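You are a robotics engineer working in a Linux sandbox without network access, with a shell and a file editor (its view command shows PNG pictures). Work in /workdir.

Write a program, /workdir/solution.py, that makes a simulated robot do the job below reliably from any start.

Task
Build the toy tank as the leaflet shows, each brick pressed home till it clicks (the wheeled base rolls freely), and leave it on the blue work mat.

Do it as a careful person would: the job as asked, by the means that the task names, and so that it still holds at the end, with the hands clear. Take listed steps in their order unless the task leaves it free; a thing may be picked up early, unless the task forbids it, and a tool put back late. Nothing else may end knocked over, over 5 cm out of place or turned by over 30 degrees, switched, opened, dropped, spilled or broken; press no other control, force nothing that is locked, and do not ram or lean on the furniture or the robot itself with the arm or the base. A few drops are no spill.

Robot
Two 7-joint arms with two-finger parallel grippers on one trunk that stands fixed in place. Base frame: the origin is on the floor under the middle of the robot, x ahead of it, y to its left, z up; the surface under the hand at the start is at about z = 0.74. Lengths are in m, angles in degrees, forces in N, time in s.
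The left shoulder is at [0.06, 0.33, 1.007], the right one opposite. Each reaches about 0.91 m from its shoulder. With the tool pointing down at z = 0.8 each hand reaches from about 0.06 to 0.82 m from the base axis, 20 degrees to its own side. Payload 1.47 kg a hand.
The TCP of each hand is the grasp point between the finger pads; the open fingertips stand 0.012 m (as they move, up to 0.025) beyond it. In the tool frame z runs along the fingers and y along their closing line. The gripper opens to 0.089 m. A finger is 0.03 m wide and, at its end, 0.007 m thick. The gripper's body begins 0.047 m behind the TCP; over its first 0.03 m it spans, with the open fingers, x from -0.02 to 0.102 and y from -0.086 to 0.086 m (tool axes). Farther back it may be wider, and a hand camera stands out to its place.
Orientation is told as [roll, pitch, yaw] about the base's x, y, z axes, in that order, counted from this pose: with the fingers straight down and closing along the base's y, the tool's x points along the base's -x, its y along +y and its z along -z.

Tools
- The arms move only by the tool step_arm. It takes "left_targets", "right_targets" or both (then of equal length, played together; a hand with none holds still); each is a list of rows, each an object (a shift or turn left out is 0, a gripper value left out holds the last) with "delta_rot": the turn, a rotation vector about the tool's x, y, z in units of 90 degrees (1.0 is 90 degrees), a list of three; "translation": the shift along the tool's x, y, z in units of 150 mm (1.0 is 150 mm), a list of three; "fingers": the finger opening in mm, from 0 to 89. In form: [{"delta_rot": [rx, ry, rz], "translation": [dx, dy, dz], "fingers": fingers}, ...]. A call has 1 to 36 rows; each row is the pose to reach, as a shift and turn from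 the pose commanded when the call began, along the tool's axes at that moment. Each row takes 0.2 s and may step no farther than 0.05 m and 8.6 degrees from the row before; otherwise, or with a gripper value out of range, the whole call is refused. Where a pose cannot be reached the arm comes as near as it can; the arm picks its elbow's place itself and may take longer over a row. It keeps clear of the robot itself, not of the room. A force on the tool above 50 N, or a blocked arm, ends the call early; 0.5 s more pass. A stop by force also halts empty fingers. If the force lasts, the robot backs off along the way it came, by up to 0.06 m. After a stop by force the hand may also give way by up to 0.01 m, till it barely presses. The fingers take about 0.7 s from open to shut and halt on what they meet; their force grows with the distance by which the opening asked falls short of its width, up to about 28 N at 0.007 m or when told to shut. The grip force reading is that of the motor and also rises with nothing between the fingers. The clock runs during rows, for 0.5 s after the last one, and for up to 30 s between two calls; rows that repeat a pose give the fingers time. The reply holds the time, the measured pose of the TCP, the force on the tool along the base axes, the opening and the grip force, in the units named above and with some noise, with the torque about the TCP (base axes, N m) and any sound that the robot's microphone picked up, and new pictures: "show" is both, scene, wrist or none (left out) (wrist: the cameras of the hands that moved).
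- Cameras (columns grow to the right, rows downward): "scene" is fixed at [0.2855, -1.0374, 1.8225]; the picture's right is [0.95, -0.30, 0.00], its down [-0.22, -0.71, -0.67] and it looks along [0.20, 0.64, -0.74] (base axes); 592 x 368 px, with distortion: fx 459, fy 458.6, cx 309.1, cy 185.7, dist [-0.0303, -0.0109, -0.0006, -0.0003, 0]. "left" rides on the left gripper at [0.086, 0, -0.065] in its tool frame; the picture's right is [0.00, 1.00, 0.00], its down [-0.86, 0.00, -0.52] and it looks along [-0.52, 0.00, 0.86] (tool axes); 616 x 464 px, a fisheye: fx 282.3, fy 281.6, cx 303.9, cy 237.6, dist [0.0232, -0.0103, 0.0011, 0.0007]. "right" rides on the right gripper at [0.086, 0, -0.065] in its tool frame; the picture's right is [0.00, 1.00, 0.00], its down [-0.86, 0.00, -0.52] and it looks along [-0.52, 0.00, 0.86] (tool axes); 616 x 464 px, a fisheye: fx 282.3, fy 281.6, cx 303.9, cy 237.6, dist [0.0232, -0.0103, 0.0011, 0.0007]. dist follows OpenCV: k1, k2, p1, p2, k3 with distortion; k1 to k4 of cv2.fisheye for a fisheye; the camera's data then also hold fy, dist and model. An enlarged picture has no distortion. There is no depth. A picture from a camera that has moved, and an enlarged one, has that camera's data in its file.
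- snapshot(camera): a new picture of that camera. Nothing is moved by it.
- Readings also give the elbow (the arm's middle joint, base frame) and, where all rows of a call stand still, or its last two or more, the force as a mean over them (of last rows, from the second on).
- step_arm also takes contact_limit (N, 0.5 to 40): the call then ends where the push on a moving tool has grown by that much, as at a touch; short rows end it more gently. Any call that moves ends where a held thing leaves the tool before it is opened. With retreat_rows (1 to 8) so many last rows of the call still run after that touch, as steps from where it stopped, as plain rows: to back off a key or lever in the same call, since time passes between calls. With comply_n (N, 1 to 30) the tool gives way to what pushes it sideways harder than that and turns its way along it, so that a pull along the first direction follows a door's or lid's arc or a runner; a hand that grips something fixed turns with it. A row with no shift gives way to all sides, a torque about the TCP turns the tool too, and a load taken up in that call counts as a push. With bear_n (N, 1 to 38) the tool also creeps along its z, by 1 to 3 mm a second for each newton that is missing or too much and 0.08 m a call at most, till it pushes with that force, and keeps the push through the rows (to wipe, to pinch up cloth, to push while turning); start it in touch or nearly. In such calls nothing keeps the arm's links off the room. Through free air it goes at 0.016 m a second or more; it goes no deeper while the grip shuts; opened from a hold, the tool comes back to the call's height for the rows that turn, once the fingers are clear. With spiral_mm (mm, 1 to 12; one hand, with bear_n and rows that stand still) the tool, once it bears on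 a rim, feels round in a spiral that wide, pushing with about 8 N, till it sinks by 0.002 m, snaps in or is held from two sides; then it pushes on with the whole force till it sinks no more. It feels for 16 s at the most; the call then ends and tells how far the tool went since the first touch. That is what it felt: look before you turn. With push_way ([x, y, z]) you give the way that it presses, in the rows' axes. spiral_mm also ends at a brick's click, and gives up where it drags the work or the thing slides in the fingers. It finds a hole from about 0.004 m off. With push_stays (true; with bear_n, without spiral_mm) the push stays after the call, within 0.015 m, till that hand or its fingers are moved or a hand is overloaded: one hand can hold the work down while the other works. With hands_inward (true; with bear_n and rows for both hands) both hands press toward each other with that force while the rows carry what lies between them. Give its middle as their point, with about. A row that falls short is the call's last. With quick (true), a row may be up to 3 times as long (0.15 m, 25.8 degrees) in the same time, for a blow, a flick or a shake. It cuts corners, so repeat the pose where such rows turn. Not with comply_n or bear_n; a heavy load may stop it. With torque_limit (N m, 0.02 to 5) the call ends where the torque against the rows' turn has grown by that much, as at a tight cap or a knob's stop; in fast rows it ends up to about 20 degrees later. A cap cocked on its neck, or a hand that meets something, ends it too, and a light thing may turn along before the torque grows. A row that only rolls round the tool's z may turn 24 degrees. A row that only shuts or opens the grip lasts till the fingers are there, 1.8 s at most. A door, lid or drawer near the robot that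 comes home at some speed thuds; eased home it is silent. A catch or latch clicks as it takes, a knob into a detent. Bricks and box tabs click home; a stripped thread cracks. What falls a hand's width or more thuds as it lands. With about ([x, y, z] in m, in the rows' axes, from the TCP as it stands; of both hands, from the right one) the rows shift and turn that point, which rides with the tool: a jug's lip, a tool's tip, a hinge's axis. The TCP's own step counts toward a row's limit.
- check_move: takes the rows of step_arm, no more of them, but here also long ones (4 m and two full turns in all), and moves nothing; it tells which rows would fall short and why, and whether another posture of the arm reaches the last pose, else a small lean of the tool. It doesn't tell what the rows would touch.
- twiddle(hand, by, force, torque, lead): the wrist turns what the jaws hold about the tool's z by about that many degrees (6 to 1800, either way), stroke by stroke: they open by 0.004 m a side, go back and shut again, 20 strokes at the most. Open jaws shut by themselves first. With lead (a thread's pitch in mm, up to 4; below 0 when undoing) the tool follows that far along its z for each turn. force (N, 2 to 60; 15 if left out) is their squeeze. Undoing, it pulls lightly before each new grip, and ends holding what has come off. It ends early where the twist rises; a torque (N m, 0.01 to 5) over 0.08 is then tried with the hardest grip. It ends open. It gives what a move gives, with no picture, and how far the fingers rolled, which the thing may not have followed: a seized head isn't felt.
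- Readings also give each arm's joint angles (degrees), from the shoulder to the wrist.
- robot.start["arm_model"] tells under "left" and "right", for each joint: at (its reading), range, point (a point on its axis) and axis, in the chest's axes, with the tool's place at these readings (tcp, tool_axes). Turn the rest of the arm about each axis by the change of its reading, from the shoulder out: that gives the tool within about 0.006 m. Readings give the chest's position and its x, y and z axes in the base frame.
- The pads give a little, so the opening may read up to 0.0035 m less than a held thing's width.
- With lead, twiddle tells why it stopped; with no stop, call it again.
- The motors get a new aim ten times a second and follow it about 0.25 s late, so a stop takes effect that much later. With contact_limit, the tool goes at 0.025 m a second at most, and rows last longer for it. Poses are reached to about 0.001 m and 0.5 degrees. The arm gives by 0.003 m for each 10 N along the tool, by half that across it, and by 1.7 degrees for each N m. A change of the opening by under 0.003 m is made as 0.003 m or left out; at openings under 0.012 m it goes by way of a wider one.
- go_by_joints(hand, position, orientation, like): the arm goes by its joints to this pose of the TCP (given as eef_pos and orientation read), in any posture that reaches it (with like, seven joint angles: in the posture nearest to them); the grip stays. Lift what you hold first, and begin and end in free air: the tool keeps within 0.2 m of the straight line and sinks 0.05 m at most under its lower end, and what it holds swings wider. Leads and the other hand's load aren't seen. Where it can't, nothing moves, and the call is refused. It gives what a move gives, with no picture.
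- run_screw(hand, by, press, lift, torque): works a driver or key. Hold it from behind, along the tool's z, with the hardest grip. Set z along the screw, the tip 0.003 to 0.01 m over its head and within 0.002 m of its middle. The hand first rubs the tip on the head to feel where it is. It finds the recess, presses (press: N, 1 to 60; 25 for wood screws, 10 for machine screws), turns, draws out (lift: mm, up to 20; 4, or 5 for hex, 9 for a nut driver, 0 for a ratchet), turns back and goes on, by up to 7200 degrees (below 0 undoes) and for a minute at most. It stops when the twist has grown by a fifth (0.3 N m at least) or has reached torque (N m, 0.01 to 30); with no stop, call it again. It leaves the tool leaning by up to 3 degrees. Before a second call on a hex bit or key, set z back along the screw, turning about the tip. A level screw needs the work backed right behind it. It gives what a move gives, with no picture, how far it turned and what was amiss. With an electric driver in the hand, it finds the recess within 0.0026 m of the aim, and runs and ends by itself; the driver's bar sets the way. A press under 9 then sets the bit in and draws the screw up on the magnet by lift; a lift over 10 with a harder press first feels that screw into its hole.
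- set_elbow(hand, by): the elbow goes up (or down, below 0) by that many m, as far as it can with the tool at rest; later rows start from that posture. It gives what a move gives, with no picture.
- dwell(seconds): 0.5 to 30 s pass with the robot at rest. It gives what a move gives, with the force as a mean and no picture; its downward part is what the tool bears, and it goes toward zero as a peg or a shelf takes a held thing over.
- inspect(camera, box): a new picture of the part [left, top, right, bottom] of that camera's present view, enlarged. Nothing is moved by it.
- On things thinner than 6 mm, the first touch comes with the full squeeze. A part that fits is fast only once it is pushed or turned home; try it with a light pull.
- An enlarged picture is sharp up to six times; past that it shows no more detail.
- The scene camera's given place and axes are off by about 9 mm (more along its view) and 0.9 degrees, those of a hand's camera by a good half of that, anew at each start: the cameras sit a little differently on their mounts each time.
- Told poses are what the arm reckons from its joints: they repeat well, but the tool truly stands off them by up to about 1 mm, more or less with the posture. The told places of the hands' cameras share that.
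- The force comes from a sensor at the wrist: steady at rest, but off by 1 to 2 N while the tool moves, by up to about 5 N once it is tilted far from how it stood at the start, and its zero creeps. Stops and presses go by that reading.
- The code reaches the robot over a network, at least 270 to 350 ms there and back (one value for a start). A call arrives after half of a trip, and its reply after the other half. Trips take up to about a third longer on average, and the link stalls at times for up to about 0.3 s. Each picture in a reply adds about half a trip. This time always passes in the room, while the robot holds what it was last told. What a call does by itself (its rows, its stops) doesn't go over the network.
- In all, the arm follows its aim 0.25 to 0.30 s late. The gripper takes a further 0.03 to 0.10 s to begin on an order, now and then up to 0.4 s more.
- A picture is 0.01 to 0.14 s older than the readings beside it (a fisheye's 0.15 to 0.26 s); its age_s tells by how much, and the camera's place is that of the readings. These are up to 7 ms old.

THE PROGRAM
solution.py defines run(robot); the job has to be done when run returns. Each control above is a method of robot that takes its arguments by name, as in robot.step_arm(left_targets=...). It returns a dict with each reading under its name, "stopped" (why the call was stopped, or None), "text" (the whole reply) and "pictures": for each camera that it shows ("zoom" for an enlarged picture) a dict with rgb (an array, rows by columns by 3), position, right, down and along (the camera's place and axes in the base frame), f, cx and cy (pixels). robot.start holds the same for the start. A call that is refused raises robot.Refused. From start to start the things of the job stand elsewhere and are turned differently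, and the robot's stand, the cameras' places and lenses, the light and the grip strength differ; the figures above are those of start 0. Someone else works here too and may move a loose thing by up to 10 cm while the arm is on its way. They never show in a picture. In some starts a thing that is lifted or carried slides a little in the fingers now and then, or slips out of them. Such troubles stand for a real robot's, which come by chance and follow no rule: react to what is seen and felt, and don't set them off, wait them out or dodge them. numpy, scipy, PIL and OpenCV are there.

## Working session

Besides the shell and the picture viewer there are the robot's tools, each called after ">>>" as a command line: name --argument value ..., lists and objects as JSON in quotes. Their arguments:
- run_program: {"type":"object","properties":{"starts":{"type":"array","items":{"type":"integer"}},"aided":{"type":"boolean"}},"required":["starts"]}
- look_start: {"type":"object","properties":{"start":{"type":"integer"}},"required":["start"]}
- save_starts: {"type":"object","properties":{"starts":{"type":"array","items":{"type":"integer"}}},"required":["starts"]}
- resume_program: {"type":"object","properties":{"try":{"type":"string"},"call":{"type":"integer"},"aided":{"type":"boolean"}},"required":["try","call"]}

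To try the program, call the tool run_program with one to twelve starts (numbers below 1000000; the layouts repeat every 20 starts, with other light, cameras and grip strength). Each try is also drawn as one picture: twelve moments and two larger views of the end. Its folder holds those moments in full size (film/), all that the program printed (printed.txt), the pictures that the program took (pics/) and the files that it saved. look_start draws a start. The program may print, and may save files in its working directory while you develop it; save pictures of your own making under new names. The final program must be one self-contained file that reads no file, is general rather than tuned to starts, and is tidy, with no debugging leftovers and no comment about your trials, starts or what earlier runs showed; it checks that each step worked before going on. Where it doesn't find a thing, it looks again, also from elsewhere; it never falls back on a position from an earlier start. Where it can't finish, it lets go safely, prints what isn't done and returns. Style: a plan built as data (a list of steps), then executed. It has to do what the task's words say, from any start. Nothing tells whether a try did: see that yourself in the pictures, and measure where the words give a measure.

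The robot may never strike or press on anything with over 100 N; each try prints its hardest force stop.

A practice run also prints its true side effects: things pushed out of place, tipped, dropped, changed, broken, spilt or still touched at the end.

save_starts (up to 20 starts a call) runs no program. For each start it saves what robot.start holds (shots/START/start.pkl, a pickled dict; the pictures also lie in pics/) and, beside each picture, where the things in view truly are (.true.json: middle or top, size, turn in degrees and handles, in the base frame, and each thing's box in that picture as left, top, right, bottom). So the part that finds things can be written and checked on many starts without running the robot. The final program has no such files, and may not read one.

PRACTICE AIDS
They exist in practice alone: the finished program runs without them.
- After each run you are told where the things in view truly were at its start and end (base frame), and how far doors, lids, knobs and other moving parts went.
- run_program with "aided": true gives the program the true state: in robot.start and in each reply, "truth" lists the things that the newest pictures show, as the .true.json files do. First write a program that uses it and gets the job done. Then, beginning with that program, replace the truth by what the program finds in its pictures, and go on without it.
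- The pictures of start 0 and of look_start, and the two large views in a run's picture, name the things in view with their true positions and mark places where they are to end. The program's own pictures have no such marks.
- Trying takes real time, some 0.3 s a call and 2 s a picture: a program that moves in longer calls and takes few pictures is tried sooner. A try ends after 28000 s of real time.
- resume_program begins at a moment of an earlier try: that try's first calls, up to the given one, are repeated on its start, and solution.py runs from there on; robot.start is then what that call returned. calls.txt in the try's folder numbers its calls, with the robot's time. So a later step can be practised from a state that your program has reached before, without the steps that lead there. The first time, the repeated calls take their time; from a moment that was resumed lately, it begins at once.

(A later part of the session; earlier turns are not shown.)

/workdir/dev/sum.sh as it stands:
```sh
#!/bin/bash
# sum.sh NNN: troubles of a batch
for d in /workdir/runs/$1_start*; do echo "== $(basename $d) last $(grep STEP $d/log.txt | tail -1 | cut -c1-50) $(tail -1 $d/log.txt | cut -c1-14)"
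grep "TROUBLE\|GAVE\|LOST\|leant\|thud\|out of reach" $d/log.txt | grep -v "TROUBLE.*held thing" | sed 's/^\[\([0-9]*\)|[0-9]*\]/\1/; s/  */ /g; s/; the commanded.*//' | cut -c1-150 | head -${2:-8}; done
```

>>> run_program --starts '[60,61,63,64,65,66,67,68,69,70,71,72]'

```text
start 60: the program ran to its end; ended at 1670 s after 894 calls; force stops 0; side effects: none; picture: runs/055_start60/film.png
truly, at the start (base frame, m): blue work mat top [0.55, -0.05, 0.742], turned -90.0 degrees; dark grey wheeled base middle [0.597, -0.353, 0.758], turned -108.0 degrees; black two-by-six building plate middle [0.627, 0.26, 0.745], turned -119.0 degrees; black two-by-six building plate middle [0.474, 0.16, 0.745], turned -174.0 degrees; black two-by-six building plate middle [0.407, -0.54, 0.745], turned -137.0 degrees; green two-by-six brick middle [0.494, 0.366, 0.752], turned 9.0 degrees; green two-by-six brick middle [0.46, 0.249, 0.752], turned -108.0 degrees; yellow round brick middle [0.404, 0.291, 0.752], turned 81.0 degrees; yellow round brick middle [0.372, -0.111, 0.752], turned 147.0 degrees; green two-by-four sloped brick middle [0.758, 0.2, 0.752], turned 133.0 degrees; beige two-by-four building plate middle [0.468, -0.423, 0.745], turned 150.0 degrees; grey round brick middle [0.586, 0.146, 0.752], turned -159.0 degrees; light green two-by-four sloped brick middle [0.365, 0.051, 0.752], turned -152.0 degrees; light green two-by-four brick middle [0.499, 0.54, 0.752], turned -86.0 degrees; brown round brick middle [0.567, -0.241, 0.752], turned 120.0 degrees; dark grey one-by-eight brick middle [0.382, -0.33, 0.752], turned 70.0 degrees
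truly, at the end (base frame, m): dark grey wheeled base middle [0.534, -0.078, 0.76], turned -63.0 degrees; black two-by-six building plate middle [0.556, -0.12, 0.779], turned -153.0 degrees; black two-by-six building plate middle [0.513, -0.035, 0.779], turned -153.0 degrees; black two-by-six building plate middle [0.534, -0.078, 0.779], turned -153.0 degrees; green two-by-six brick middle [0.556, -0.049, 0.792], turned 117.0 degrees; green two-by-six brick middle [0.499, -0.078, 0.792], turned 117.0 degrees; yellow round brick middle [0.595, -0.11, 0.792], turned 63.0 degrees; yellow round brick middle [0.524, -0.146, 0.792], turned 99.0 degrees; green two-by-four sloped brick middle [0.556, -0.12, 0.792], turned -63.0 degrees; beige two-by-four building plate middle [0.513, -0.035, 0.805], turned -153.0 degrees; grey round brick middle [0.545, -0.117, 0.811], turned 144.0 degrees; light green two-by-four sloped brick middle [0.542, -0.092, 0.811], turned -63.0 degrees; light green two-by-four brick middle [0.527, -0.063, 0.811], turned 27.0 degrees; brown round brick middle [0.513, -0.035, 0.818], turned -153.0 degrees; dark grey one-by-eight brick middle [0.542, -0.11, 0.831], turned 117.0 degrees; light green one-by-three brick middle [0.538, -0.067, 0.831], turned -63.0 degrees
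The tank stands on the mat, and all 19 parts clicked home.

start 61: the program ran to its end; ended at 1589 s after 835 calls; force stops 0; side effects: none; picture: runs/055_start61/film.png
truly, at the start (base frame, m): blue work mat top [0.6, 0.0, 0.742], turned -90.0 degrees; dark grey wheeled base middle [0.545, -0.279, 0.758], turned 31.0 degrees; black two-by-six building plate middle [0.599, 0.473, 0.745], turned -172.0 degrees; black two-by-six building plate middle [0.58, 0.204, 0.745], turned 61.0 degrees; black two-by-six building plate middle [0.409, -0.117, 0.745], turned 97.0 degrees; green two-by-six brick middle [0.696, 0.349, 0.752], turned 148.0 degrees; green two-by-six brick middle [0.449, 0.165, 0.752], turned 16.0 degrees; yellow round brick middle [0.417, 0.327, 0.752], turned 35.0 degrees; yellow round brick middle [0.461, -0.434, 0.752], turned 139.0 degrees; green two-by-four sloped brick middle [0.667, 0.224, 0.752], turned -134.0 degrees; beige two-by-four building plate middle [0.545, -0.449, 0.745], turned -152.0 degrees; grey round brick middle [0.487, 0.346, 0.752], turned -27.0 degrees; light green two-by-four sloped brick middle [0.711, -0.221, 0.752], turned -29.0 degrees; light green two-by-four brick middle [0.418, 0.417, 0.752], turned 110.0 degrees; brown round brick middle [0.436, -0.026, 0.752], turned 103.0 degrees; dark grey one-by-eight brick middle [0.42, -0.247, 0.752], turned 96.0 degrees
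truly, at the end (base frame, m): blue work mat top [0.6, 0.0, 0.742], turned -90.0 degrees; dark grey wheeled base middle [0.588, -0.017, 0.76], turned 120.0 degrees; black two-by-six building plate middle [0.612, -0.058, 0.779], turned -150.0 degrees; black two-by-six building plate middle [0.564, 0.025, 0.779], turned 30.0 degrees; black two-by-six building plate middle [0.588, -0.017, 0.779], turned 30.0 degrees; green two-by-six brick middle [0.608, 0.013, 0.792], turned -60.0 degrees; green two-by-six brick middle [0.553, -0.019, 0.792], turned 120.0 degrees; yellow round brick middle [0.651, -0.045, 0.792], turned 20.0 degrees; yellow round brick middle [0.582, -0.085, 0.792], turned -175.0 degrees; green two-by-four sloped brick middle [0.612, -0.058, 0.792], turned -60.0 degrees; beige two-by-four building plate middle [0.564, 0.025, 0.805], turned -150.0 degrees; grey round brick middle [0.601, -0.055, 0.811], turned -43.0 degrees; light green two-by-four sloped brick middle [0.596, -0.031, 0.811], turned -60.0 degrees; light green two-by-four brick middle [0.58, -0.003, 0.811], turned -150.0 degrees; brown round brick middle [0.565, 0.025, 0.818], turned 120.0 degrees; dark grey one-by-eight brick middle [0.598, -0.048, 0.831], turned 120.0 degrees
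The tank stands on the mat, and all 19 parts clicked home.

start 63: the program ran to its end; ended at 1554 s after 810 calls; force stops 0; side effects: none; picture: runs/055_start63/film.png
truly, at the start (base frame, m): blue work mat top [0.55, -0.15, 0.742], turned -90.0 degrees; dark grey wheeled base middle [0.654, -0.408, 0.758], turned 161.0 degrees; black two-by-six building plate middle [0.526, 0.368, 0.745], turned 159.0 degrees; black two-by-six building plate middle [0.533, 0.252, 0.745], turned -70.0 degrees; black two-by-six building plate middle [0.392, -0.118, 0.746], turned 36.0 degrees; green two-by-six brick middle [0.66, 0.2, 0.752], turned -171.0 degrees; green two-by-six brick middle [0.502, 0.076, 0.752], turned -94.0 degrees; yellow round brick middle [0.376, 0.229, 0.752], turned 95.0 degrees; yellow round brick middle [0.409, -0.511, 0.752], turned -36.0 degrees; green two-by-four sloped brick middle [0.456, 0.25, 0.752], turned 25.0 degrees; beige two-by-four building plate middle [0.494, -0.632, 0.745], turned -76.0 degrees; grey round brick middle [0.647, 0.253, 0.752], turned 128.0 degrees; light green two-by-four sloped brick middle [0.518, -0.351, 0.752], turned -172.0 degrees; light green two-by-four brick middle [0.427, 0.15, 0.752], turned 174.0 degrees; brown round brick middle [0.621, -0.537, 0.752], turned 52.0 degrees; dark grey one-by-eight brick middle [0.442, -0.318, 0.752], turned -58.0 degrees
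truly, at the end (base frame, m): dark grey wheeled base middle [0.526, -0.169, 0.76], turned 107.0 degrees; black two-by-six building plate middle [0.54, -0.215, 0.779], turned 17.0 degrees; black two-by-six building plate middle [0.512, -0.123, 0.779], turned -163.0 degrees; black two-by-six building plate middle [0.526, -0.169, 0.779], turned 17.0 degrees; green two-by-six brick middle [0.552, -0.144, 0.792], turned -73.0 degrees; green two-by-six brick middle [0.491, -0.163, 0.792], turned -73.0 degrees; yellow round brick middle [0.581, -0.211, 0.792], turned 67.0 degrees; yellow round brick middle [0.505, -0.235, 0.792], turned 12.0 degrees; green two-by-four sloped brick middle [0.54, -0.215, 0.792], turned -73.0 degrees; beige two-by-four building plate middle [0.512, -0.123, 0.805], turned 17.0 degrees; grey round brick middle [0.53, -0.21, 0.811], turned 115.0 degrees; light green two-by-four sloped brick middle [0.531, -0.184, 0.811], turned -73.0 degrees; light green two-by-four brick middle [0.521, -0.154, 0.811], turned -163.0 degrees; brown round brick middle [0.512, -0.123, 0.818], turned -162.0 degrees; dark grey one-by-eight brick middle [0.528, -0.202, 0.831], turned 107.0 degrees; light green one-by-three brick middle [0.531, -0.159, 0.831], turned -73.0 degrees
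The tank stands on the mat, and all 19 parts clicked home.

start 64: the program ran to its end; ended at 1883 s after 981 calls; force stops 0; side effects: none; picture: runs/055_start64/film.png
truly, at the start (base frame, m): blue work mat top [0.55, 0.0, 0.742], turned -90.0 degrees; dark grey wheeled base middle [0.605, -0.283, 0.758], turned -70.0 degrees; black two-by-six building plate middle [0.575, 0.434, 0.745], turned 43.0 degrees; black two-by-six building plate middle [0.413, 0.064, 0.747], turned 5.0 degrees; black two-by-six building plate middle [0.534, -0.071, 0.747], turned -51.0 degrees; green two-by-six brick middle [0.392, 0.552, 0.752], turned 46.0 degrees; green two-by-six brick middle [0.641, 0.207, 0.752], turned -58.0 degrees; yellow round brick middle [0.555, 0.209, 0.752], turned 27.0 degrees; yellow round brick middle [0.366, -0.252, 0.752], turned -40.0 degrees; green two-by-four sloped brick middle [0.482, 0.202, 0.752], turned 97.0 degrees; beige two-by-four building plate middle [0.474, -0.363, 0.745], turned 89.0 degrees; grey round brick middle [0.483, 0.369, 0.752], turned 71.0 degrees; light green two-by-four sloped brick middle [0.404, -0.46, 0.752], turned 139.0 degrees; light green two-by-four brick middle [0.756, 0.307, 0.752], turned -50.0 degrees; brown round brick middle [0.556, -0.417, 0.752], turned 46.0 degrees; dark grey one-by-eight brick middle [0.362, -0.147, 0.752], turned -72.0 degrees
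truly, at the end (base frame, m): blue work mat top [0.55, 0.0, 0.742], turned -90.0 degrees; dark grey wheeled base middle [0.566, 0.034, 0.76], turned -53.0 degrees; black two-by-six building plate middle [0.537, 0.072, 0.779], turned 37.0 degrees; black two-by-six building plate middle [0.595, -0.004, 0.779], turned 37.0 degrees; black two-by-six building plate middle [0.566, 0.034, 0.779], turned 37.0 degrees; green two-by-six brick middle [0.55, 0.002, 0.792], turned -53.0 degrees; green two-by-six brick middle [0.601, 0.041, 0.792], turned 127.0 degrees; yellow round brick middle [0.5, 0.054, 0.792], turned 79.0 degrees; green two-by-four sloped brick middle [0.537, 0.072, 0.792], turned 127.0 degrees; beige two-by-four building plate middle [0.595, -0.004, 0.805], turned -143.0 degrees; grey round brick middle [0.548, 0.071, 0.811], turned 48.0 degrees; light green two-by-four sloped brick middle [0.556, 0.047, 0.811], turned 127.0 degrees; light green two-by-four brick middle [0.576, 0.021, 0.811], turned -143.0 degrees; brown round brick middle [0.595, -0.004, 0.818], turned 37.0 degrees; dark grey one-by-eight brick middle [0.553, 0.065, 0.831], turned 127.0 degrees; light green one-by-three brick middle [0.564, 0.023, 0.831], turned 127.0 degrees
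The tank stands on the mat, and all 19 parts clicked home.

start 65: the program ran to its end; ended at 2030 s after 903 calls; force stops 1, the hardest at 50 N; side effects: none; picture: runs/055_start65/film.png
truly, at the start (base frame, m): blue work mat top [0.45, -0.15, 0.742], turned -90.0 degrees; dark grey wheeled base middle [0.563, -0.482, 0.758], turned -173.0 degrees; black two-by-six building plate middle [0.387, 0.265, 0.745], turned 99.0 degrees; black two-by-six building plate middle [0.413, 0.113, 0.745], turned -134.0 degrees; black two-by-six building plate middle [0.298, -0.364, 0.745], turned 39.0 degrees; green two-by-six brick middle [0.556, 0.158, 0.752], turned -102.0 degrees; green two-by-six brick middle [0.532, 0.03, 0.752], turned -9.0 degrees; yellow round brick middle [0.255, -0.277, 0.752], turned 140.0 degrees; yellow round brick middle [0.308, -0.298, 0.752], turned -6.0 degrees; green two-by-four sloped brick middle [0.326, 0.125, 0.752], turned 19.0 degrees; beige two-by-four building plate middle [0.449, -0.612, 0.745], turned 46.0 degrees; grey round brick middle [0.325, 0.344, 0.752], turned 112.0 degrees; light green two-by-four sloped brick middle [0.452, -0.355, 0.752], turned -98.0 degrees; light green two-by-four brick middle [0.464, 0.246, 0.752], turned -154.0 degrees; brown round brick middle [0.386, -0.47, 0.752], turned 155.0 degrees; dark grey one-by-eight brick middle [0.267, -0.144, 0.752], turned -123.0 degrees
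truly, at the end (base frame, m): blue work mat top [0.45, -0.15, 0.742], turned -90.0 degrees; dark grey wheeled base middle [0.478, -0.167, 0.76], turned -70.0 degrees; black two-by-six building plate middle [0.494, -0.212, 0.779], turned 20.0 degrees; black two-by-six building plate middle [0.461, -0.122, 0.779], turned -160.0 degrees; black two-by-six building plate middle [0.478, -0.167, 0.779], turned 20.0 degrees; green two-by-six brick middle [0.502, -0.141, 0.792], turned -70.0 degrees; green two-by-six brick middle [0.442, -0.164, 0.792], turned -70.0 degrees; yellow round brick middle [0.46, -0.234, 0.792], turned 100.0 degrees; yellow round brick middle [0.535, -0.206, 0.792], turned -2.0 degrees; green two-by-four sloped brick middle [0.494, -0.212, 0.792], turned -70.0 degrees; beige two-by-four building plate middle [0.461, -0.122, 0.805], turned 20.0 degrees; grey round brick middle [0.484, -0.208, 0.811], turned 72.0 degrees; light green two-by-four sloped brick middle [0.483, -0.182, 0.811], turned -70.0 degrees; light green two-by-four brick middle [0.472, -0.152, 0.811], turned -160.0 degrees; brown round brick middle [0.461, -0.122, 0.818], turned -70.0 degrees; dark grey one-by-eight brick middle [0.481, -0.2, 0.831], turned -70.0 degrees
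The tank stands on the mat, and all 19 parts clicked home.

start 66: the program ran to its end; ended at 1663 s after 875 calls; force stops 0; side effects: none; picture: runs/055_start66/film.png
truly, at the start (base frame, m): blue work mat top [0.55, 0.0, 0.742], turned -90.0 degrees; dark grey wheeled base middle [0.619, -0.326, 0.758], turned -12.0 degrees; black two-by-six building plate middle [0.646, 0.464, 0.745], turned 162.0 degrees; black two-by-six building plate middle [0.497, 0.239, 0.745], turned 91.0 degrees; black two-by-six building plate middle [0.344, -0.182, 0.745], turned -74.0 degrees; green two-by-six brick middle [0.542, 0.383, 0.752], turned -77.0 degrees; green two-by-six brick middle [0.396, 0.212, 0.752], turned -165.0 degrees; yellow round brick middle [0.382, 0.443, 0.752], turned -113.0 degrees; yellow round brick middle [0.605, -0.447, 0.752], turned 105.0 degrees; green two-by-four sloped brick middle [0.409, 0.332, 0.752], turned 180.0 degrees; beige two-by-four building plate middle [0.377, -0.341, 0.745], turned 159.0 degrees; grey round brick middle [0.381, 0.027, 0.752], turned 51.0 degrees; light green two-by-four sloped brick middle [0.548, -0.219, 0.752], turned 57.0 degrees; light green two-by-four brick middle [0.49, 0.541, 0.752], turned -7.0 degrees; brown round brick middle [0.627, -0.208, 0.752], turned -76.0 degrees; dark grey one-by-eight brick middle [0.435, -0.223, 0.752], turned 116.0 degrees
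truly, at the end (base frame, m): blue work mat top [0.55, 0.0, 0.742], turned -90.0 degrees; dark grey wheeled base middle [0.538, -0.025, 0.76], turned -58.0 degrees; black two-by-six building plate middle [0.564, -0.066, 0.779], turned 32.0 degrees; black two-by-six building plate middle [0.512, 0.016, 0.779], turned 32.0 degrees; black two-by-six building plate middle [0.538, -0.025, 0.779], turned -148.0 degrees; green two-by-six brick middle [0.557, 0.006, 0.792], turned -58.0 degrees; green two-by-six brick middle [0.502, -0.029, 0.792], turned -58.0 degrees; yellow round brick middle [0.602, -0.051, 0.792], turned -127.0 degrees; yellow round brick middle [0.534, -0.094, 0.792], turned 152.0 degrees; green two-by-four sloped brick middle [0.564, -0.066, 0.792], turned -58.0 degrees; beige two-by-four building plate middle [0.512, 0.016, 0.805], turned -148.0 degrees; grey round brick middle [0.553, -0.063, 0.811], turned 38.0 degrees; light green two-by-four sloped brick middle [0.547, -0.038, 0.811], turned -58.0 degrees; light green two-by-four brick middle [0.53, -0.011, 0.811], turned 32.0 degrees; brown round brick middle [0.512, 0.016, 0.818], turned 122.0 degrees; dark grey one-by-eight brick middle [0.548, -0.056, 0.831], turned -58.0 degrees
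The tank stands on the mat, and all 19 parts clicked home.

start 67: the program ran to its end; ended at 1555 s after 762 calls; force stops 0; side effects: none; picture: runs/055_start67/film.png
truly, at the start (base frame, m): blue work mat top [0.6, -0.1, 0.742], turned -90.0 degrees; dark grey wheeled base middle [0.615, -0.509, 0.758], turned -5.0 degrees; black two-by-six building plate middle [0.53, 0.483, 0.745], turned -16.0 degrees; black two-by-six building plate middle [0.637, 0.124, 0.745], turned -87.0 degrees; black two-by-six building plate middle [0.529, -0.37, 0.745], turned 159.0 degrees; green two-by-six brick middle [0.609, 0.275, 0.752], turned -85.0 degrees; green two-by-six brick middle [0.694, 0.265, 0.752], turned -105.0 degrees; yellow round brick middle [0.487, 0.09, 0.752], turned 170.0 degrees; yellow round brick middle [0.588, -0.591, 0.752], turned -78.0 degrees; green two-by-four sloped brick middle [0.55, 0.322, 0.752], turned -13.0 degrees; beige two-by-four building plate middle [0.751, -0.368, 0.745], turned -100.0 degrees; grey round brick middle [0.46, 0.242, 0.752], turned -110.0 degrees; light green two-by-four sloped brick middle [0.415, -0.307, 0.752], turned 39.0 degrees; light green two-by-four brick middle [0.564, 0.119, 0.752], turned -31.0 degrees; brown round brick middle [0.488, -0.468, 0.752], turned -108.0 degrees; dark grey one-by-eight brick middle [0.437, -0.029, 0.752], turned 76.0 degrees
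truly, at the end (base frame, m): dark grey wheeled base middle [0.581, -0.127, 0.76], turned 109.0 degrees; black two-by-six building plate middle [0.596, -0.172, 0.779], turned 19.0 degrees; black two-by-six building plate middle [0.566, -0.081, 0.779], turned -161.0 degrees; black two-by-six building plate middle [0.581, -0.127, 0.779], turned -161.0 degrees; green two-by-six brick middle [0.546, -0.122, 0.792], turned 109.0 degrees; green two-by-six brick middle [0.606, -0.101, 0.792], turned -71.0 degrees; yellow round brick middle [0.637, -0.167, 0.792], turned 143.0 degrees; yellow round brick middle [0.561, -0.193, 0.792], turned -29.0 degrees; green two-by-four sloped brick middle [0.596, -0.172, 0.792], turned -71.0 degrees; beige two-by-four building plate middle [0.566, -0.081, 0.805], turned -161.0 degrees; grey round brick middle [0.586, -0.167, 0.811], turned -151.0 degrees; light green two-by-four sloped brick middle [0.586, -0.142, 0.811], turned -71.0 degrees; light green two-by-four brick middle [0.576, -0.111, 0.811], turned 19.0 degrees; brown round brick middle [0.566, -0.081, 0.818], turned 18.0 degrees; dark grey one-by-eight brick middle [0.584, -0.16, 0.831], turned 108.0 degrees; light green one-by-three brick middle [0.586, -0.117, 0.831], turned 109.0 degrees
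The tank stands on the mat, and all 19 parts clicked home.

start 68: the program ran to its end; ended at 1424 s after 715 calls; force stops 0; side effects: none; picture: runs/055_start68/film.png
truly, at the start (base frame, m): blue work mat top [0.5, -0.1, 0.742], turned -90.0 degrees; dark grey wheeled base middle [0.652, -0.411, 0.758], turned -26.0 degrees; black two-by-six building plate middle [0.617, 0.111, 0.745], turned 67.0 degrees; black two-by-six building plate middle [0.37, 0.051, 0.745], turned -118.0 degrees; black two-by-six building plate middle [0.332, -0.233, 0.745], turned -145.0 degrees; green two-by-six brick middle [0.452, 0.184, 0.752], turned -8.0 degrees; green two-by-six brick middle [0.5, 0.104, 0.752], turned -19.0 degrees; yellow round brick middle [0.287, 0.136, 0.752], turned -134.0 degrees; yellow round brick middle [0.453, -0.419, 0.752], turned -137.0 degrees; green two-by-four sloped brick middle [0.32, -0.093, 0.752], turned -110.0 degrees; beige two-by-four building plate middle [0.531, -0.535, 0.745], turned -128.0 degrees; grey round brick middle [0.477, 0.311, 0.752], turned -32.0 degrees; light green two-by-four sloped brick middle [0.512, -0.309, 0.752], turned 111.0 degrees; light green two-by-four brick middle [0.388, 0.398, 0.752], turned -110.0 degrees; brown round brick middle [0.4, -0.333, 0.752], turned 124.0 degrees; dark grey one-by-eight brick middle [0.373, -0.535, 0.752], turned -102.0 degrees
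truly, at the end (base frame, m): dark grey wheeled base middle [0.483, -0.126, 0.76], turned -66.0 degrees; black two-by-six building plate middle [0.503, -0.17, 0.779], turned -156.0 degrees; black two-by-six building plate middle [0.463, -0.083, 0.779], turned -156.0 degrees; black two-by-six building plate middle [0.483, -0.126, 0.779], turned -156.0 degrees; green two-by-six brick middle [0.506, -0.099, 0.792], turned 114.0 degrees; green two-by-six brick middle [0.447, -0.125, 0.792], turned 114.0 degrees; yellow round brick middle [0.542, -0.161, 0.792], turned -170.0 degrees; yellow round brick middle [0.469, -0.194, 0.792], turned -83.0 degrees; green two-by-four sloped brick middle [0.503, -0.17, 0.792], turned -66.0 degrees; beige two-by-four building plate middle [0.463, -0.083, 0.805], turned -156.0 degrees; grey round brick middle [0.492, -0.166, 0.811], turned -53.0 degrees; light green two-by-four sloped brick middle [0.489, -0.141, 0.811], turned -66.0 degrees; light green two-by-four brick middle [0.476, -0.112, 0.811], turned 24.0 degrees; brown round brick middle [0.463, -0.082, 0.818], turned -156.0 degrees; dark grey one-by-eight brick middle [0.489, -0.159, 0.831], turned 114.0 degrees; light green one-by-three brick middle [0.487, -0.116, 0.831], turned -66.0 degrees
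The tank stands on the mat, and all 19 parts clicked home.

start 69: the program ran to its end; ended at 1817 s after 971 calls; force stops 0; side effects: none; picture: runs/055_start69/film.png
truly, at the start (base frame, m): blue work mat top [0.6, -0.05, 0.742], turned -90.0 degrees; dark grey wheeled base middle [0.654, -0.375, 0.758], turned 160.0 degrees; black two-by-six building plate middle [0.616, 0.202, 0.745], turned -4.0 degrees; black two-by-six building plate middle [0.429, 0.089, 0.745], turned -11.0 degrees; black two-by-six building plate middle [0.603, -0.236, 0.745], turned 115.0 degrees; green two-by-six brick middle [0.687, 0.127, 0.752], turned 36.0 degrees; green two-by-six brick middle [0.654, 0.271, 0.752], turned -164.0 degrees; yellow round brick middle [0.438, -0.244, 0.752], turned 162.0 degrees; yellow round brick middle [0.719, -0.244, 0.752], turned -118.0 degrees; green two-by-four sloped brick middle [0.545, 0.407, 0.752], turned -19.0 degrees; beige two-by-four building plate middle [0.468, -0.412, 0.745], turned -13.0 degrees; grey round brick middle [0.47, -0.097, 0.752], turned 10.0 degrees; light green two-by-four sloped brick middle [0.416, -0.038, 0.752], turned -63.0 degrees; light green two-by-four brick middle [0.466, 0.372, 0.752], turned 112.0 degrees; brown round brick middle [0.423, -0.101, 0.752], turned 15.0 degrees; dark grey one-by-eight brick middle [0.483, -0.282, 0.752], turned -94.0 degrees
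truly, at the end (base frame, m): blue work mat top [0.6, -0.05, 0.742], turned -90.0 degrees; dark grey wheeled base middle [0.592, -0.039, 0.76], turned 121.0 degrees; black two-by-six building plate middle [0.616, -0.08, 0.779], turned 31.0 degrees; black two-by-six building plate middle [0.567, 0.003, 0.779], turned 31.0 degrees; black two-by-six building plate middle [0.592, -0.038, 0.779], turned -149.0 degrees; green two-by-six brick middle [0.556, -0.041, 0.792], turned 121.0 degrees; green two-by-six brick middle [0.611, -0.008, 0.792], turned -59.0 degrees; yellow round brick middle [0.586, -0.107, 0.792], turned 178.0 degrees; yellow round brick middle [0.655, -0.066, 0.792], turned -44.0 degrees; green two-by-four sloped brick middle [0.616, -0.08, 0.792], turned -59.0 degrees; beige two-by-four building plate middle [0.567, 0.003, 0.805], turned 31.0 degrees; grey round brick middle [0.605, -0.077, 0.811], turned -139.0 degrees; light green two-by-four sloped brick middle [0.6, -0.052, 0.811], turned -59.0 degrees; light green two-by-four brick middle [0.583, -0.025, 0.811], turned -149.0 degrees; brown round brick middle [0.567, 0.003, 0.818], turned -59.0 degrees; dark grey one-by-eight brick middle [0.601, -0.07, 0.831], turned -59.0 degrees
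The tank stands on the mat with all parts flush. Clicks that were not heard: 1.

start 70: the program ran to its end; ended at 1303 s after 675 calls; force stops 1, the hardest at 50 N; side effects: none; picture: runs/055_start70/film.png
truly, at the start (base frame, m): blue work mat top [0.5, -0.1, 0.742], turned -90.0 degrees; dark grey wheeled base middle [0.593, -0.414, 0.758], turned -7.0 degrees; black two-by-six building plate middle [0.383, 0.347, 0.745], turned 156.0 degrees; black two-by-six building plate middle [0.344, -0.02, 0.745], turned -64.0 degrees; black two-by-six building plate middle [0.3, -0.38, 0.745], turned -87.0 degrees; green two-by-six brick middle [0.614, 0.091, 0.752], turned 98.0 degrees; green two-by-six brick middle [0.521, 0.085, 0.752], turned 62.0 degrees; yellow round brick middle [0.466, 0.263, 0.752], turned -146.0 degrees; yellow round brick middle [0.462, -0.312, 0.752], turned 7.0 degrees; green two-by-four sloped brick middle [0.426, 0.183, 0.752], turned 144.0 degrees; beige two-by-four building plate middle [0.447, -0.523, 0.745], turned 94.0 degrees; grey round brick middle [0.322, 0.165, 0.752], turned 5.0 degrees; light green two-by-four sloped brick middle [0.526, -0.262, 0.752], turned -76.0 degrees; light green two-by-four brick middle [0.63, 0.251, 0.752], turned 128.0 degrees; brown round brick middle [0.399, -0.296, 0.752], turned -32.0 degrees; dark grey one-by-eight brick middle [0.398, -0.587, 0.752], turned -84.0 degrees
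truly, at the end (base frame, m): blue work mat top [0.5, -0.1, 0.742], turned -90.0 degrees; dark grey wheeled base middle [0.481, -0.104, 0.76], turned 118.0 degrees; black two-by-six building plate middle [0.503, -0.147, 0.779], turned 28.0 degrees; black two-by-six building plate middle [0.458, -0.062, 0.779], turned -152.0 degrees; black two-by-six building plate middle [0.481, -0.104, 0.779], turned 28.0 degrees; green two-by-six brick middle [0.501, -0.075, 0.792], turned 118.0 degrees; green two-by-six brick middle [0.445, -0.105, 0.792], turned 118.0 degrees; yellow round brick middle [0.542, -0.135, 0.792], turned -163.0 degrees; yellow round brick middle [0.471, -0.172, 0.792], turned 35.0 degrees; green two-by-four sloped brick middle [0.503, -0.147, 0.792], turned -62.0 degrees; beige two-by-four building plate middle [0.458, -0.062, 0.805], turned -152.0 degrees; grey round brick middle [0.492, -0.143, 0.811], turned -40.0 degrees; light green two-by-four sloped brick middle [0.488, -0.118, 0.811], turned -62.0 degrees; light green two-by-four brick middle [0.473, -0.09, 0.811], turned -152.0 degrees; brown round brick middle [0.458, -0.062, 0.818], turned 118.0 degrees; dark grey one-by-eight brick middle [0.488, -0.136, 0.831], turned -62.0 degrees
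The tank stands on the mat, and all 19 parts clicked home.

start 71: the program ran to its end; ended at 1253 s after 646 calls; force stops 0; side effects: none; picture: runs/055_start71/film.png
truly, at the start (base frame, m): blue work mat top [0.5, -0.2, 0.742], turned -90.0 degrees; dark grey wheeled base middle [0.564, -0.53, 0.758], turned -167.0 degrees; black two-by-six building plate middle [0.545, 0.016, 0.745], turned 56.0 degrees; black two-by-six building plate middle [0.368, -0.116, 0.747], turned 6.0 degrees; black two-by-six building plate middle [0.534, -0.409, 0.745], turned 137.0 degrees; green two-by-six brick middle [0.6, 0.202, 0.752], turned 79.0 degrees; green two-by-six brick middle [0.509, 0.191, 0.752], turned -149.0 degrees; yellow round brick middle [0.449, -0.052, 0.752], turned -163.0 degrees; yellow round brick middle [0.306, -0.648, 0.752], turned 117.0 degrees; green two-by-four sloped brick middle [0.449, 0.072, 0.752], turned 108.0 degrees; beige two-by-four building plate middle [0.37, -0.588, 0.745], turned 42.0 degrees; grey round brick middle [0.33, -0.275, 0.752], turned 164.0 degrees; light green two-by-four sloped brick middle [0.526, -0.672, 0.752], turned 45.0 degrees; light green two-by-four brick middle [0.454, 0.32, 0.752], turned 143.0 degrees; brown round brick middle [0.443, -0.675, 0.752], turned -173.0 degrees; dark grey one-by-eight brick middle [0.321, -0.446, 0.752], turned 68.0 degrees
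truly, at the end (base frame, m): dark grey wheeled base middle [0.482, -0.196, 0.76], turned -71.0 degrees; black two-by-six building plate middle [0.497, -0.241, 0.779], turned 19.0 degrees; black two-by-six building plate middle [0.482, -0.196, 0.779], turned -161.0 degrees; black two-by-six building plate middle [0.466, -0.15, 0.779], turned -161.0 degrees; green two-by-six brick middle [0.507, -0.17, 0.792], turned 109.0 degrees; green two-by-six brick middle [0.446, -0.191, 0.792], turned -71.0 degrees; yellow round brick middle [0.538, -0.236, 0.792], turned -176.0 degrees; yellow round brick middle [0.462, -0.262, 0.792], turned -164.0 degrees; green two-by-four sloped brick middle [0.497, -0.241, 0.792], turned -71.0 degrees; beige two-by-four building plate middle [0.466, -0.15, 0.805], turned 19.0 degrees; grey round brick middle [0.487, -0.236, 0.811], turned -147.0 degrees; light green two-by-four sloped brick middle [0.487, -0.211, 0.811], turned -71.0 degrees; light green two-by-four brick middle [0.477, -0.181, 0.811], turned -161.0 degrees; brown round brick middle [0.467, -0.15, 0.818], turned -161.0 degrees; dark grey one-by-eight brick middle [0.485, -0.229, 0.831], turned -71.0 degrees; light green one-by-three brick middle [0.487, -0.186, 0.831], turned -71.0 degrees
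The tank stands on the mat, and all 19 parts clicked home.

start 72: the program ran to its end; ended at 1713 s after 868 calls; force stops 0; side effects: none; picture: runs/055_start72/film.png
truly, at the start (base frame, m): blue work mat top [0.65, -0.1, 0.742], turned -90.0 degrees; dark grey wheeled base middle [0.769, -0.469, 0.758], turned -42.0 degrees; black two-by-six building plate middle [0.726, 0.189, 0.745], turned -3.0 degrees; black two-by-six building plate middle [0.61, 0.046, 0.747], turned 10.0 degrees; black two-by-six building plate middle [0.505, -0.31, 0.745], turned -7.0 degrees; green two-by-six brick middle [0.847, 0.259, 0.752], turned -118.0 degrees; green two-by-six brick middle [0.613, 0.232, 0.752], turned -126.0 degrees; yellow round brick middle [0.611, 0.138, 0.752], turned 78.0 degrees; yellow round brick middle [0.445, -0.185, 0.752], turned -45.0 degrees; green two-by-four sloped brick middle [0.506, 0.196, 0.752], turned -58.0 degrees; beige two-by-four building plate middle [0.623, -0.352, 0.745], turned 24.0 degrees; grey round brick middle [0.689, 0.111, 0.752], turned 133.0 degrees; light green two-by-four sloped brick middle [0.448, -0.08, 0.752], turned 155.0 degrees; light green two-by-four brick middle [0.591, 0.36, 0.752], turned 26.0 degrees; brown round brick middle [0.505, -0.217, 0.752], turned 83.0 degrees; dark grey one-by-eight brick middle [0.584, -0.517, 0.752], turned 54.0 degrees
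truly, at the end (base frame, m): blue work mat top [0.65, -0.1, 0.742], turned -90.0 degrees; dark grey wheeled base middle [0.635, -0.129, 0.76], turned -71.0 degrees; black two-by-six building plate middle [0.651, -0.174, 0.779], turned -161.0 degrees; black two-by-six building plate middle [0.619, -0.083, 0.779], turned -161.0 degrees; black two-by-six building plate middle [0.635, -0.129, 0.779], turned 19.0 degrees; green two-by-six brick middle [0.6, -0.124, 0.792], turned -71.0 degrees; yellow round brick middle [0.691, -0.168, 0.792], turned 68.0 degrees; yellow round brick middle [0.616, -0.195, 0.792], turned 4.0 degrees; green two-by-four sloped brick middle [0.651, -0.174, 0.792], turned -71.0 degrees; beige two-by-four building plate middle [0.619, -0.083, 0.805], turned 19.0 degrees; grey round brick middle [0.641, -0.169, 0.811], turned 123.0 degrees; light green two-by-four sloped brick middle [0.64, -0.144, 0.811], turned -71.0 degrees; light green two-by-four brick middle [0.63, -0.114, 0.811], turned 19.0 degrees; brown round brick middle [0.619, -0.083, 0.818], turned 19.0 degrees; dark grey one-by-eight brick middle [0.638, -0.161, 0.831], turned 109.0 degrees; light green one-by-three brick middle [0.64, -0.118, 0.831], turned 109.0 degrees
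The tank stands on the mat, and all 19 parts clicked home.
```

```bash
cd /workdir && sh dev/sum.sh 055 6; grep -H "heard.*pop\|firm up\|UNHEARD" runs/055_start*/log.txt | cut -c1-170 | sed 's/runs.055_//' | head -60
```

```text
== 055_start60 last [1604|1755] STEP 18 beige round plate [1655|1822] CH
204 TROUBLE the black 2x6 plate was not gripped
856 LOST grey round brick [496.5 71.8 802.7] after 5.40 [-88.5 -74. 32.6] to tank 146.15
1124 LOST light green 2x4 brick [478.8 278.7 795.8] after 7.40 [ -19.8 -261. 30.1] to tank 359.30
== 055_start61 last [1530|1666] STEP 18 beige round plate [1574|1718] CH
== 055_start63 last [1499|1751] STEP 18 beige round plate [1541|1808] CH
640 LOST green 2x6 brick [494.3 -10.5 816.7] after 5.10 [ -8.7 -92.9 46.3] to tank 156.78
== 055_start64 last [1823|2034] STEP 18 beige round plate [1881|2094]   
378 TROUBLE the fingers did not get down beside the black 2x6 plate
== 055_start65 last [1920|2448] STEP 18 beige round plate [2030|2525]   
219 LOST black 2x6 plate [ 471.4 -169.6 832.9] after 6.80 [173.5 194.3 65.8] to tank 0.86
455 LOST black 2x6 plate [ 454.3 -128.2 832.4] after 7.10 [ 41.6 -240.8 64.9] to tank 47.82
600 TROUBLE the black 2x6 plate did not come down on the table
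1031 TROUBLE the black 2x6 plate was not gripped
1133 TROUBLE the right hand was stopped: stopped in row 3 (right hand): the force on the tool passed its limit at 50 N (the readings are from after th
1435 LOST grey round brick [384.2 140.9 800.8] after 2.90 [ 0.2 -0.5 30.8] to tank 313.84
== 055_start66 last [1598|1780] STEP 18 beige round plate [1649|1841] CH
511 TROUBLE the green 2x6 brick is not where it was
== 055_start67 last [1492|1705] STEP 18 beige round plate [1548|1768]   
== 055_start68 last [1367|1505] STEP 18 beige round plate [1418|1707]   
398 TROUBLE the black 2x6 plate was not gripped
== 055_start69 last [1751|1950] STEP 18 beige round plate [1809|2013]   
== 055_start70 last [1249|1308] STEP 18 beige round plate [1290|1350] CH
275 TROUBLE the right hand was stopped: stopped in row 3 (right hand): the force on the tool passed its limit at 50 N (the readings are from after the
720 TROUBLE the grey round brick was not gripped
== 055_start71 last [1201|1304] STEP 18 beige round plate [1240|1346] CH
== 055_start72 last [1651|1807] STEP 18 beige round plate [1706|1855]   
start69/log.txt:[1216|1241]   reply right heard: pop
start69/log.txt:[1256|1301] firm up dark grey 1x8 brick 0
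start69/log.txt:[1286|1336] firm up dark grey 1x8 brick 0.50
start69/log.txt:[1314|1375] firm up dark grey 1x8 brick -0.50
start69/log.txt:[1343|1408] firm up brown round brick 0
start69/log.txt:[1371|1438] firm up brown round brick -0.50
start69/log.txt:[1400|1475] firm up yellow round brick 0
start69/log.txt:[1421|1498] firm up yellow round brick 0.50
start69/log.txt:[1440|1652] firm up yellow round brick -0.50
start69/log.txt:[1459|1671] firm up yellow round brick 0
start69/log.txt:[1478|1690] firm up yellow round brick 0.50
start69/log.txt:[1497|1709] firm up yellow round brick -0.50
start69/log.txt:[1516|1726] UNHEARD 1
start72/log.txt:[1415|1438]   reply right heard: pop, click
```

```bash
cd /workdir && awk '/STEP 12/,/STEP 14/' runs/055_start69/log.txt | cut -c1-170 | head -90
```

```text
[1128|1149] STEP 12 brown round brick
[1128|1149] fetch brown round brick [ 424.43 -101.89] 180 47.60 7.74
[1134|1154]   close look brown round brick [-1.11  0.64  0.07 -0.01  0.01  0.21] 0.85
[1140|1158]   reply right stopped in row 14 (right hand): the force on the tool changed by as much as was asked; the commanded pose now lies on the row's line, as far alo
[1140|1158]   table touch True -0.11 [0.  0.1 1.3]
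[1144|1161]   gripped 31.60 31.60 27.70 [-0.36 -0.16 -0.26  0.1  -0.   -0.11]
[1150|1166] CHECKPOINT h12 call 615
[1150|1167]   load [-0.33  0.11 -0.02] [-0.01  0.05  0.11] 0.81
[1150|1167]   load [ 0.02  0.14 -0.34] [-0.01  0.04  0.11] 0.83
[1150|1168]   tank [-0.27 -0.02 -0.02 -0.    0.   -0.07] 0.88
[1153|1171]     lower [-2.03 -0.4  21.87 -0.19 -0.05 -0.11] [0.1 0.3 0.4]
[1155|1172]     lower [-1.29 -0.73 13.77 -0.19 -0.05 -0.11] [0.2 0.2 0.4]
[1156|1174]     lower [-1.64 -0.52  7.37 -0.19 -0.05 -0.11] [0.3 0.1 0.4]
[1158|1175]     lined [ 0.39 -0.13  6.17  0.41 -0.05 -0.11] [0.  0.2 0.3]
[1160|1178]     bear 4.00 [ 0.17 -0.17  2.97  0.31 -0.05 -0.11] [ 0.06 -1.66  4.  ] 0
[1165|1185]     bear 4.00 [-0.01 -0.07  2.87  0.31 -0.05 -0.11] [-0.13 -0.62  3.  ] 0
[1167|1188]     bear 11.90 [ 0.01 -0.27  0.67  0.61 -0.05 -0.11] [-0.18 -2.45  9.6 ] 0
[1168|1191]   reply right heard: click
[1168|1191]     bear 17.00 [-0.28 -0.01 -0.42  0.71 -0.15 -0.11] [ 0.14 -1.71 15.7 ] 1
[1173|1197]   eased [-0.51  0.41 -0.23  0.21 -0.05 -0.21] [-0.08 -2.28  1.8 ]
[1176|1202]   tank [-0.34  0.14  0.15 -0.    0.   -0.67] 0.91
[1176|1202]   check [-0.    0.    0.06 -0.02 -0.03  0.  ] 0.88
[1176|1202] CHECKPOINT 13 call 630
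[1176|1202] STEP 13 dark grey 1x8 brick
[1176|1202] fetch dark grey 1x8 brick [ 483.37 -282.41] 0 31.60 6.10
[1184|1208]   close look dark grey 1x8 brick [-0.34 -0.26 -0.04 -0.02 -0.11  0.04] 0.89
[1190|1212]   reply right stopped in row 13 (right hand): the force on the tool changed by as much as was asked; the commanded pose now lies on the row's line, as far alo
[1190|1212]   table touch True -0.08 [0.3 0.3 0.7]
[1194|1214]   gripped 15.60 15.60 28.10 [ 0.28 -0.2  -0.06 -0.1  -0.1  -0.04]
[1200|1220] CHECKPOINT h13 call 641
[1200|1221]   load [ 0.6  0.  -0. ] [-0.01 -0.35 -0.13] 0.85
[1200|1221]   load [ 0.41 -0.01  0.11] [-0.02 -0.27 -0.12] 0.85
[1200|1222]   tank [ 0.23  0.44  0.16  0.   -0.    0.03] 0.87
[1203|1224]     lower [ 0.18  0.32 22.07 -0.01 -0.05  0.19] [0.4 0.4 0.3]
[1204|1226]     lower [ 0.19 -0.27 13.97 -0.01 -0.05  0.19] [0.3 0.3 0.3]
[1206|1227]     lower [ 0.31 -0.45  9.67 -0.01 -0.05  0.19] [0.1 0.3 0.4]
[1208|1228]     lined [ 0.26 -0.78  8.57 -0.01 -0.05 -0.31] [0.2 0.4 0.4]
[1209|1230]     bear 4.00 [ 0.43 -0.39  3.02 -0.01 -0.15 -0.31] [-0.09 -0.76  3.9 ] 0
[1214|1237]     bear 4.00 [ 0.34 -0.34  2.82 -0.01 -0.15 -0.31] [-0.1  -0.17  3.2 ] 0
[1216|1241]   reply right heard: pop
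[1216|1241]     bear 11.90 [ 0.74 -0.35  0.22  0.19 -0.15 -0.31] [-0.11 -1.79  8.4 ] 0
[1218|1246]   reply right heard: click
[1218|1246]     bear 17.00 [ 0.62 -0.26  0.16  0.49 -0.45 -0.31] [-0.12 -1.2  14.7 ] 0
[1223|1256]   eased [ 1.13  0.5   0.11 -0.12 -0.35 -0.51] [-0.25 -1.82  1.5 ]
[1223|1258]   load [-0.09  0.04  0.01] [-0.    0.03  0.  ] 0.85
[1223|1258]   load [-0.4   0.02  0.22] [-0.01  0.15  0.02] 0.85
[1223|1259]   tank [ 0.77  0.72  0.11 -0.   -0.   -0.42] 0.89
[1223|1259]   seen [ 0.33  0.05  0.13 -0.12 -0.32 -0.08]
[1227|1265]   tank [-0.25 -0.21  0.22  0.   -0.    0.08] 0.86
[1227|1265]   check [ 0.   -0.    0.35  0.23 -0.21  0.  ] 0.91
[1235|1269]     push 4 [-0.13  0.41 -0.12 -0.1   0.2   0.26] [ 0.   -1.61  5.5 ] 0
[1237|1273]     push 12 [-0.93  0.63 -0.02 -0.    0.2   0.26] [-0.1 -3.4 11.1] 0
[1238|1277]     push 20 [-1.11  0.51 -0.12  0.6   0.2   0.26] [-0.25 -2.85 19.4 ] 0
[1240|1280]     push 26 [-1.12  0.28 -0.12  1.    0.2   0.26] [-0.04 -1.48 25.3 ] 0
[1242|1282]     push 32 [-1.3   0.38 -0.22  0.8   0.1  -0.04] [-0.17 -3.93 32.5 ] 0
[1244|1285]     push 38 [-0.94  0.41 -0.22  1.    0.4   0.06] [-0.16 -0.48 36.3 ] 0
[1256|1301]   tank [-0.69 -0.02  0.06 -0.   -0.    0.02] 0.88
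[1256|1301]   check [ 0.    0.   -0.   -0.31 -0.23  0.  ] 0.86
[1256|1301] firm up dark grey 1x8 brick 0
[1259|1304]   tank [ 0.28  0.49  0.04  0.   -0.    0.01] 0.87
[1266|1308]     push 4 [-0.64  0.34 -0.12 -0.1  -0.2  -0.07] [-0.14 -1.65  5.4 ] 0
[1268|1311]     push 12 [-0.91  0.27 -0.22  0.2  -0.1   0.13] [-0.1 -4.2 12.5] 0
[1270|1313]     push 20 [-0.74  0.17 -0.22  0.4  -0.1   0.13] [-0.1  -2.59 19.5 ] 0
[1272|1315]     push 26 [-0.87  0.13 -0.32  0.7   0.3   0.13] [-0.21 -2.18 25.4 ] 0
[1274|1318]     push 32 [-1.15  0.06 -0.32  0.8   0.2   0.13] [-0.01 -1.03 30.2 ] 0
[1276|1321]     push 38 [-0.92  0.05 -0.32  0.9   0.4   0.13] [-0.17 -1.51 37.9 ] 0
[1286|1336] firm up dark grey 1x8 brick 0.50
[1288|1339]   tank [-0.21 -0.16 -0.13 -0.   -0.    0.01] 0.86
[1295|1344]     push 4 [-0.16  0.11 -0.12  0.1  -0.2   0.12] [-0.17 -0.71  4.2 ] 0
[1297|1349]     push 12 [-0.2   0.24 -0.12  0.3  -0.1   0.22] [-0.13 -3.04 11.2 ] 0
[1299|1352]     push 20 [-0.11  0.19 -0.22  0.7  -0.   -0.28] [-0.11 -2.82 19.3 ] 0
[1301|1355]     push 26 [ 0.1  -0.04 -0.22  1.1  -0.   -0.28] [-0.16 -2.1  25.3 ] 0
[1303|1358]     push 32 [ 0.19 -0.09 -0.32  1.2   0.1  -0.18] [-0.12 -1.43 31.2 ] 0
[1305|1361]     push 38 [-0.4  -0.11 -0.32  1.3   0.1  -0.18] [-0.1  -0.17 35.5 ] 0
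[1314|1375] firm up dark grey 1x8 brick -0.50
[1316|1379]   tank [ 0.26  0.41  0.27  0.   -0.01  0.38] 0.86
[1324|1383]     push 4 [ 0.02 -0.04 -0.02 -0.    0.1   0.04] [-0.15 -0.26  2.5 ] 0
[1326|1386]     push 12 [-0.46  0.12 -0.02  0.2   0.1  -0.06] [-0.16 -3.26 11.5 ] 0
[1328|1389]     push 20 [-0.08 -0.22 -0.12  0.7  -0.   -0.06] [-0.06 -1.7  18.5 ] 0
[1330|1391]     push 26 [-0.88 -0.21 -0.12  0.9  -0.1  -0.06] [-0.11 -1.79 26.1 ] 0
[1332|1393]     push 32 [-1.24 -0.23 -0.22  0.9  -0.1  -0.06] [-0.01 -3.   31.4 ] 0
[1333|1395]     push 38 [-0.66 -0.22 -0.32  0.8  -0.   -0.06] [-0.1  -2.95 37.6 ] 0
[1343|1408] firm up brown round brick 0
[1344|1411]   tank [ 0.61  0.05  0.03  0.   -0.01 -0.12] 0.88
[1352|1416]     push 4 [ 0.12  0.11 -0.22 -0.1  -0.    0.16] [-0.03 -0.45  2.8 ] 0
[1354|1418]     push 12 [-0.63  0.2  -0.22  0.1   0.    0.16] [-0.09 -3.76 11.8 ] 0
[1356|1420]     push 20 [-1.31  0.02 -0.32  0.7   0.    0.16] [ 0.04 -2.33 18.7 ] 0
[1358|1423]     push 26 [-1.93  0.15 -0.62  1.1  -0.1   0.16] [ 0.11 -1.8  24.9 ] 0
[1360|1426]     push 32 [-1.71  0.13 -0.62  1.5  -0.1   0.16] [-0.02 -1.84 31.  ] 0
[1362|1428]     push 38 [-1.71  0.13 -0.72  1.9  -0.1   0.16] [-0.04 -0.67 35.1 ] 0
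```

```bash
cd /workdir && cat runs/*/log.txt | grep -o "heard:.*" | sed 's/;.*//' | cut -c1-40 | sort | uniq -c | sort -rn | head -20; grep -n "heard\|home" src/40_arm.py; for f in $(grep -l "heard.*pop" runs/*/log.txt); do echo $f; grep "STEP\|heard.*pop" $f | grep -B1 pop | cut -c1-70; done
```

```text
    994 heard: click
      6 heard: click | hardest press of base, tr
      5 heard: pop
      4 heard: pop']
      4 heard: click | stopped in row 3 (right h
      3 heard: pop, click
      2 heard: thud
      2 heard: click']
      1 heard: thud, thud
      1 heard: thud | stopped in row 4 (right ha
      1 heard: thud | stopped in row 1 (right ha
      1 heard: click, pop, pop']
      1 heard: click, pop, click
      1 heard: click, pop']
      1 heard: click, click']
71:    """The robot, with its newest readings and a count of the bricks that have clicked home and not popped loose."""
74:        self.robot, self.reply, self.home = robot, robot.start, 0
82:        heard = ''.join(row for row in reply['text'].splitlines() if row.startswith('heard'))
83:        self.home += heard.count('click') - heard.count('pop')
84:        dbg_log('  SOUND', control, heard, self.home) if heard and control != 'step_arm' else None  # DBG
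runs/034_start29/log.txt
[1119|1181] STEP 12 brown round brick
[1156|1217]   reply right heard: pop, click
runs/035_start31/log.txt
[802|756] STEP 10 light green slope
[848|794]   reply right heard: pop
runs/046_start47/log.txt
[1188|1135] STEP 13 dark grey 1x8 brick
[1228|1175]   reply right heard: pop
--
[1270|1218] STEP 15 light green 1x3 brick
[1307|1249]   reply right heard: click, pop, click
runs/046_start53/log.txt
[1204|1232] STEP 16 green 2x3 plate
[1217|1241]   reply right heard: pop
[1233|1258]   reply right heard: pop
runs/051_start56/log.txt
[0|36] rock 1407.50 [551.1 -63.3 868.3] [-2.6, -2.0, -154.1] [0.4, 1.7
[0|39] rock 1409.60 [549.9 -60.1 868.1] [2.9, -1.7, -154.3] [0.4, 1.7,
[0|46] rock 1413.70 [549.4 -63.1 867.8] [0.2, 1.1, -154.0] [0.0, 1.7, 
[0|49] rock 1415.70 [552.5 -60.9 868.5] [0.4, -4.9, -154.1] [0.6, 1.9,
[0|56] lever 1419.80 [546.4 -64.4 867. ] [0.1, 5.8, -154.0] [-1.9, 0.8
[0|60] lever 1421.90 [542.2 -66.6 865.7] [0.1, 13.8, -154.3] [-1.6, 1.
runs/053_start53/log.txt
[1387|1062]   reply right heard: pop, click
runs/055_start69/log.txt
[1176|1202] STEP 13 dark grey 1x8 brick
[1216|1241]   reply right heard: pop
runs/055_start72/log.txt
[1379|1398] STEP 13 dark grey 1x8 brick
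[1415|1438]   reply right heard: pop, click
```

```bash
cd /workdir && for r in 055_start72 046_start47 046_start53 034_start29 035_start31; do echo == $r; grep "STEP\|heard" runs/$r/log.txt | sed 's/^\[[0-9|]*\] *//; s/reply right //; s/STEP \([0-9]*\).*/|\1/' | tr '\n' ' ' | sed 's/heard: //g' | cut -c1-600; echo; done; ls runs/055_start69 | head -30; ls shots | head -3; ls shots/0 2>/dev/null; head -c 900 shots/0/pics/000_scene.true.json
```

```text
== 055_start72
|0 click |1 click |2 click |3 click |4 click |5 click |6 click |7 click |8 click |9 click |10 click |11 click |12 click |13 pop, click click |14 click |15 click |16 click |17 click |18 click 

== 046_start47
|0 click |1 click |2 click |3 click |4 click |5 click |6 click |7 click |8 click |9 click |10 click |11 click |12 click |13 click pop |14 click |15 click, pop, click click |16 click |17 click |18 click 

== 046_start53
|0 click |1 click |2 click |3 click |4 click |5 click |6 click |7 click |8 click |9 click |10 click |11 click |12 click |13 click |14 click |15 click |16 pop pop click click |17 click |18 click 

== 034_start29
|0 click |1 click |1 |2 click |2 |3 click |4 click |5 click |6 click |7 click |8 click |9 click |10 click |11 click |12 pop, click click |12 |13 click |14 click |15 click |16 click |17 click |18 click 

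== 035_start31
|0 click |1 click |2 click |3 click |4 click |5 click |6 click |7 click |8 click |9 click |10 pop click |11 click |12 click |13 click |14 click |15 click |16 click |17 click |18 click 

calls.txt
ck145.pkl
ck161.pkl
ck170.pkl
ck200.pkl
ck208.pkl
ck239.pkl
ck268.pkl
ck298.pkl
ck332.pkl
ck347.pkl
ck378.pkl
ck393.pkl
ck424.pkl
ck439.pkl
ck449.pkl
ck460.pkl
ck470.pkl
ck481.pkl
ck494.pkl
ck505.pkl
ck516.pkl
ck532.pkl
ck542.pkl
ck557.pkl
ck590.pkl
ck605.pkl
ck615.pkl
ck630.pkl
ck641.pkl
0
1
10
pics
start.pkl
{"time_s": 0.0, "things": [{"name": "blue work mat", "top": [0.55, -0.05, 0.742], "size": [0.27, 0.24], "yaw": -90.0}, {"name": "dark grey wheeled base", "centre": [0.597, -0.353, 0.758], "size": [0.128, 0.09, 0.036], "yaw": -108.0, "tilt": 0, "foot_top_z": [0.74, 0.776], "box": [327, 226, 352, 267]}, {"name": "black two-by-six building plate", "centre": [0.627, 0.261, 0.745], "size": [0.096, 0.032, 0.011], "yaw": -118.0, "tilt": 0, "foot_top_z": [0.74, 0.751], "box": [281, 109, 295, 127]}, {"name": "black two-by-six building plate", "centre": [0.474, 0.16, 0.745], "size": [0.096, 0.032, 0.011], "yaw": -174.0, "tilt": 0, "foot_top_z": [0.74, 0.751], "box": [241, 137, 269, 150]}, {"name": "black two-by-six building plate", "centre": [0.407, -0.54, 0.745], "size": [0.096, 0.032, 0.011], "yaw": -137.0, "tilt": 0, "foot_top_z": [0.74, 0.751], "box": [278, 310, 308, 347]}, {"name": "green two
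```

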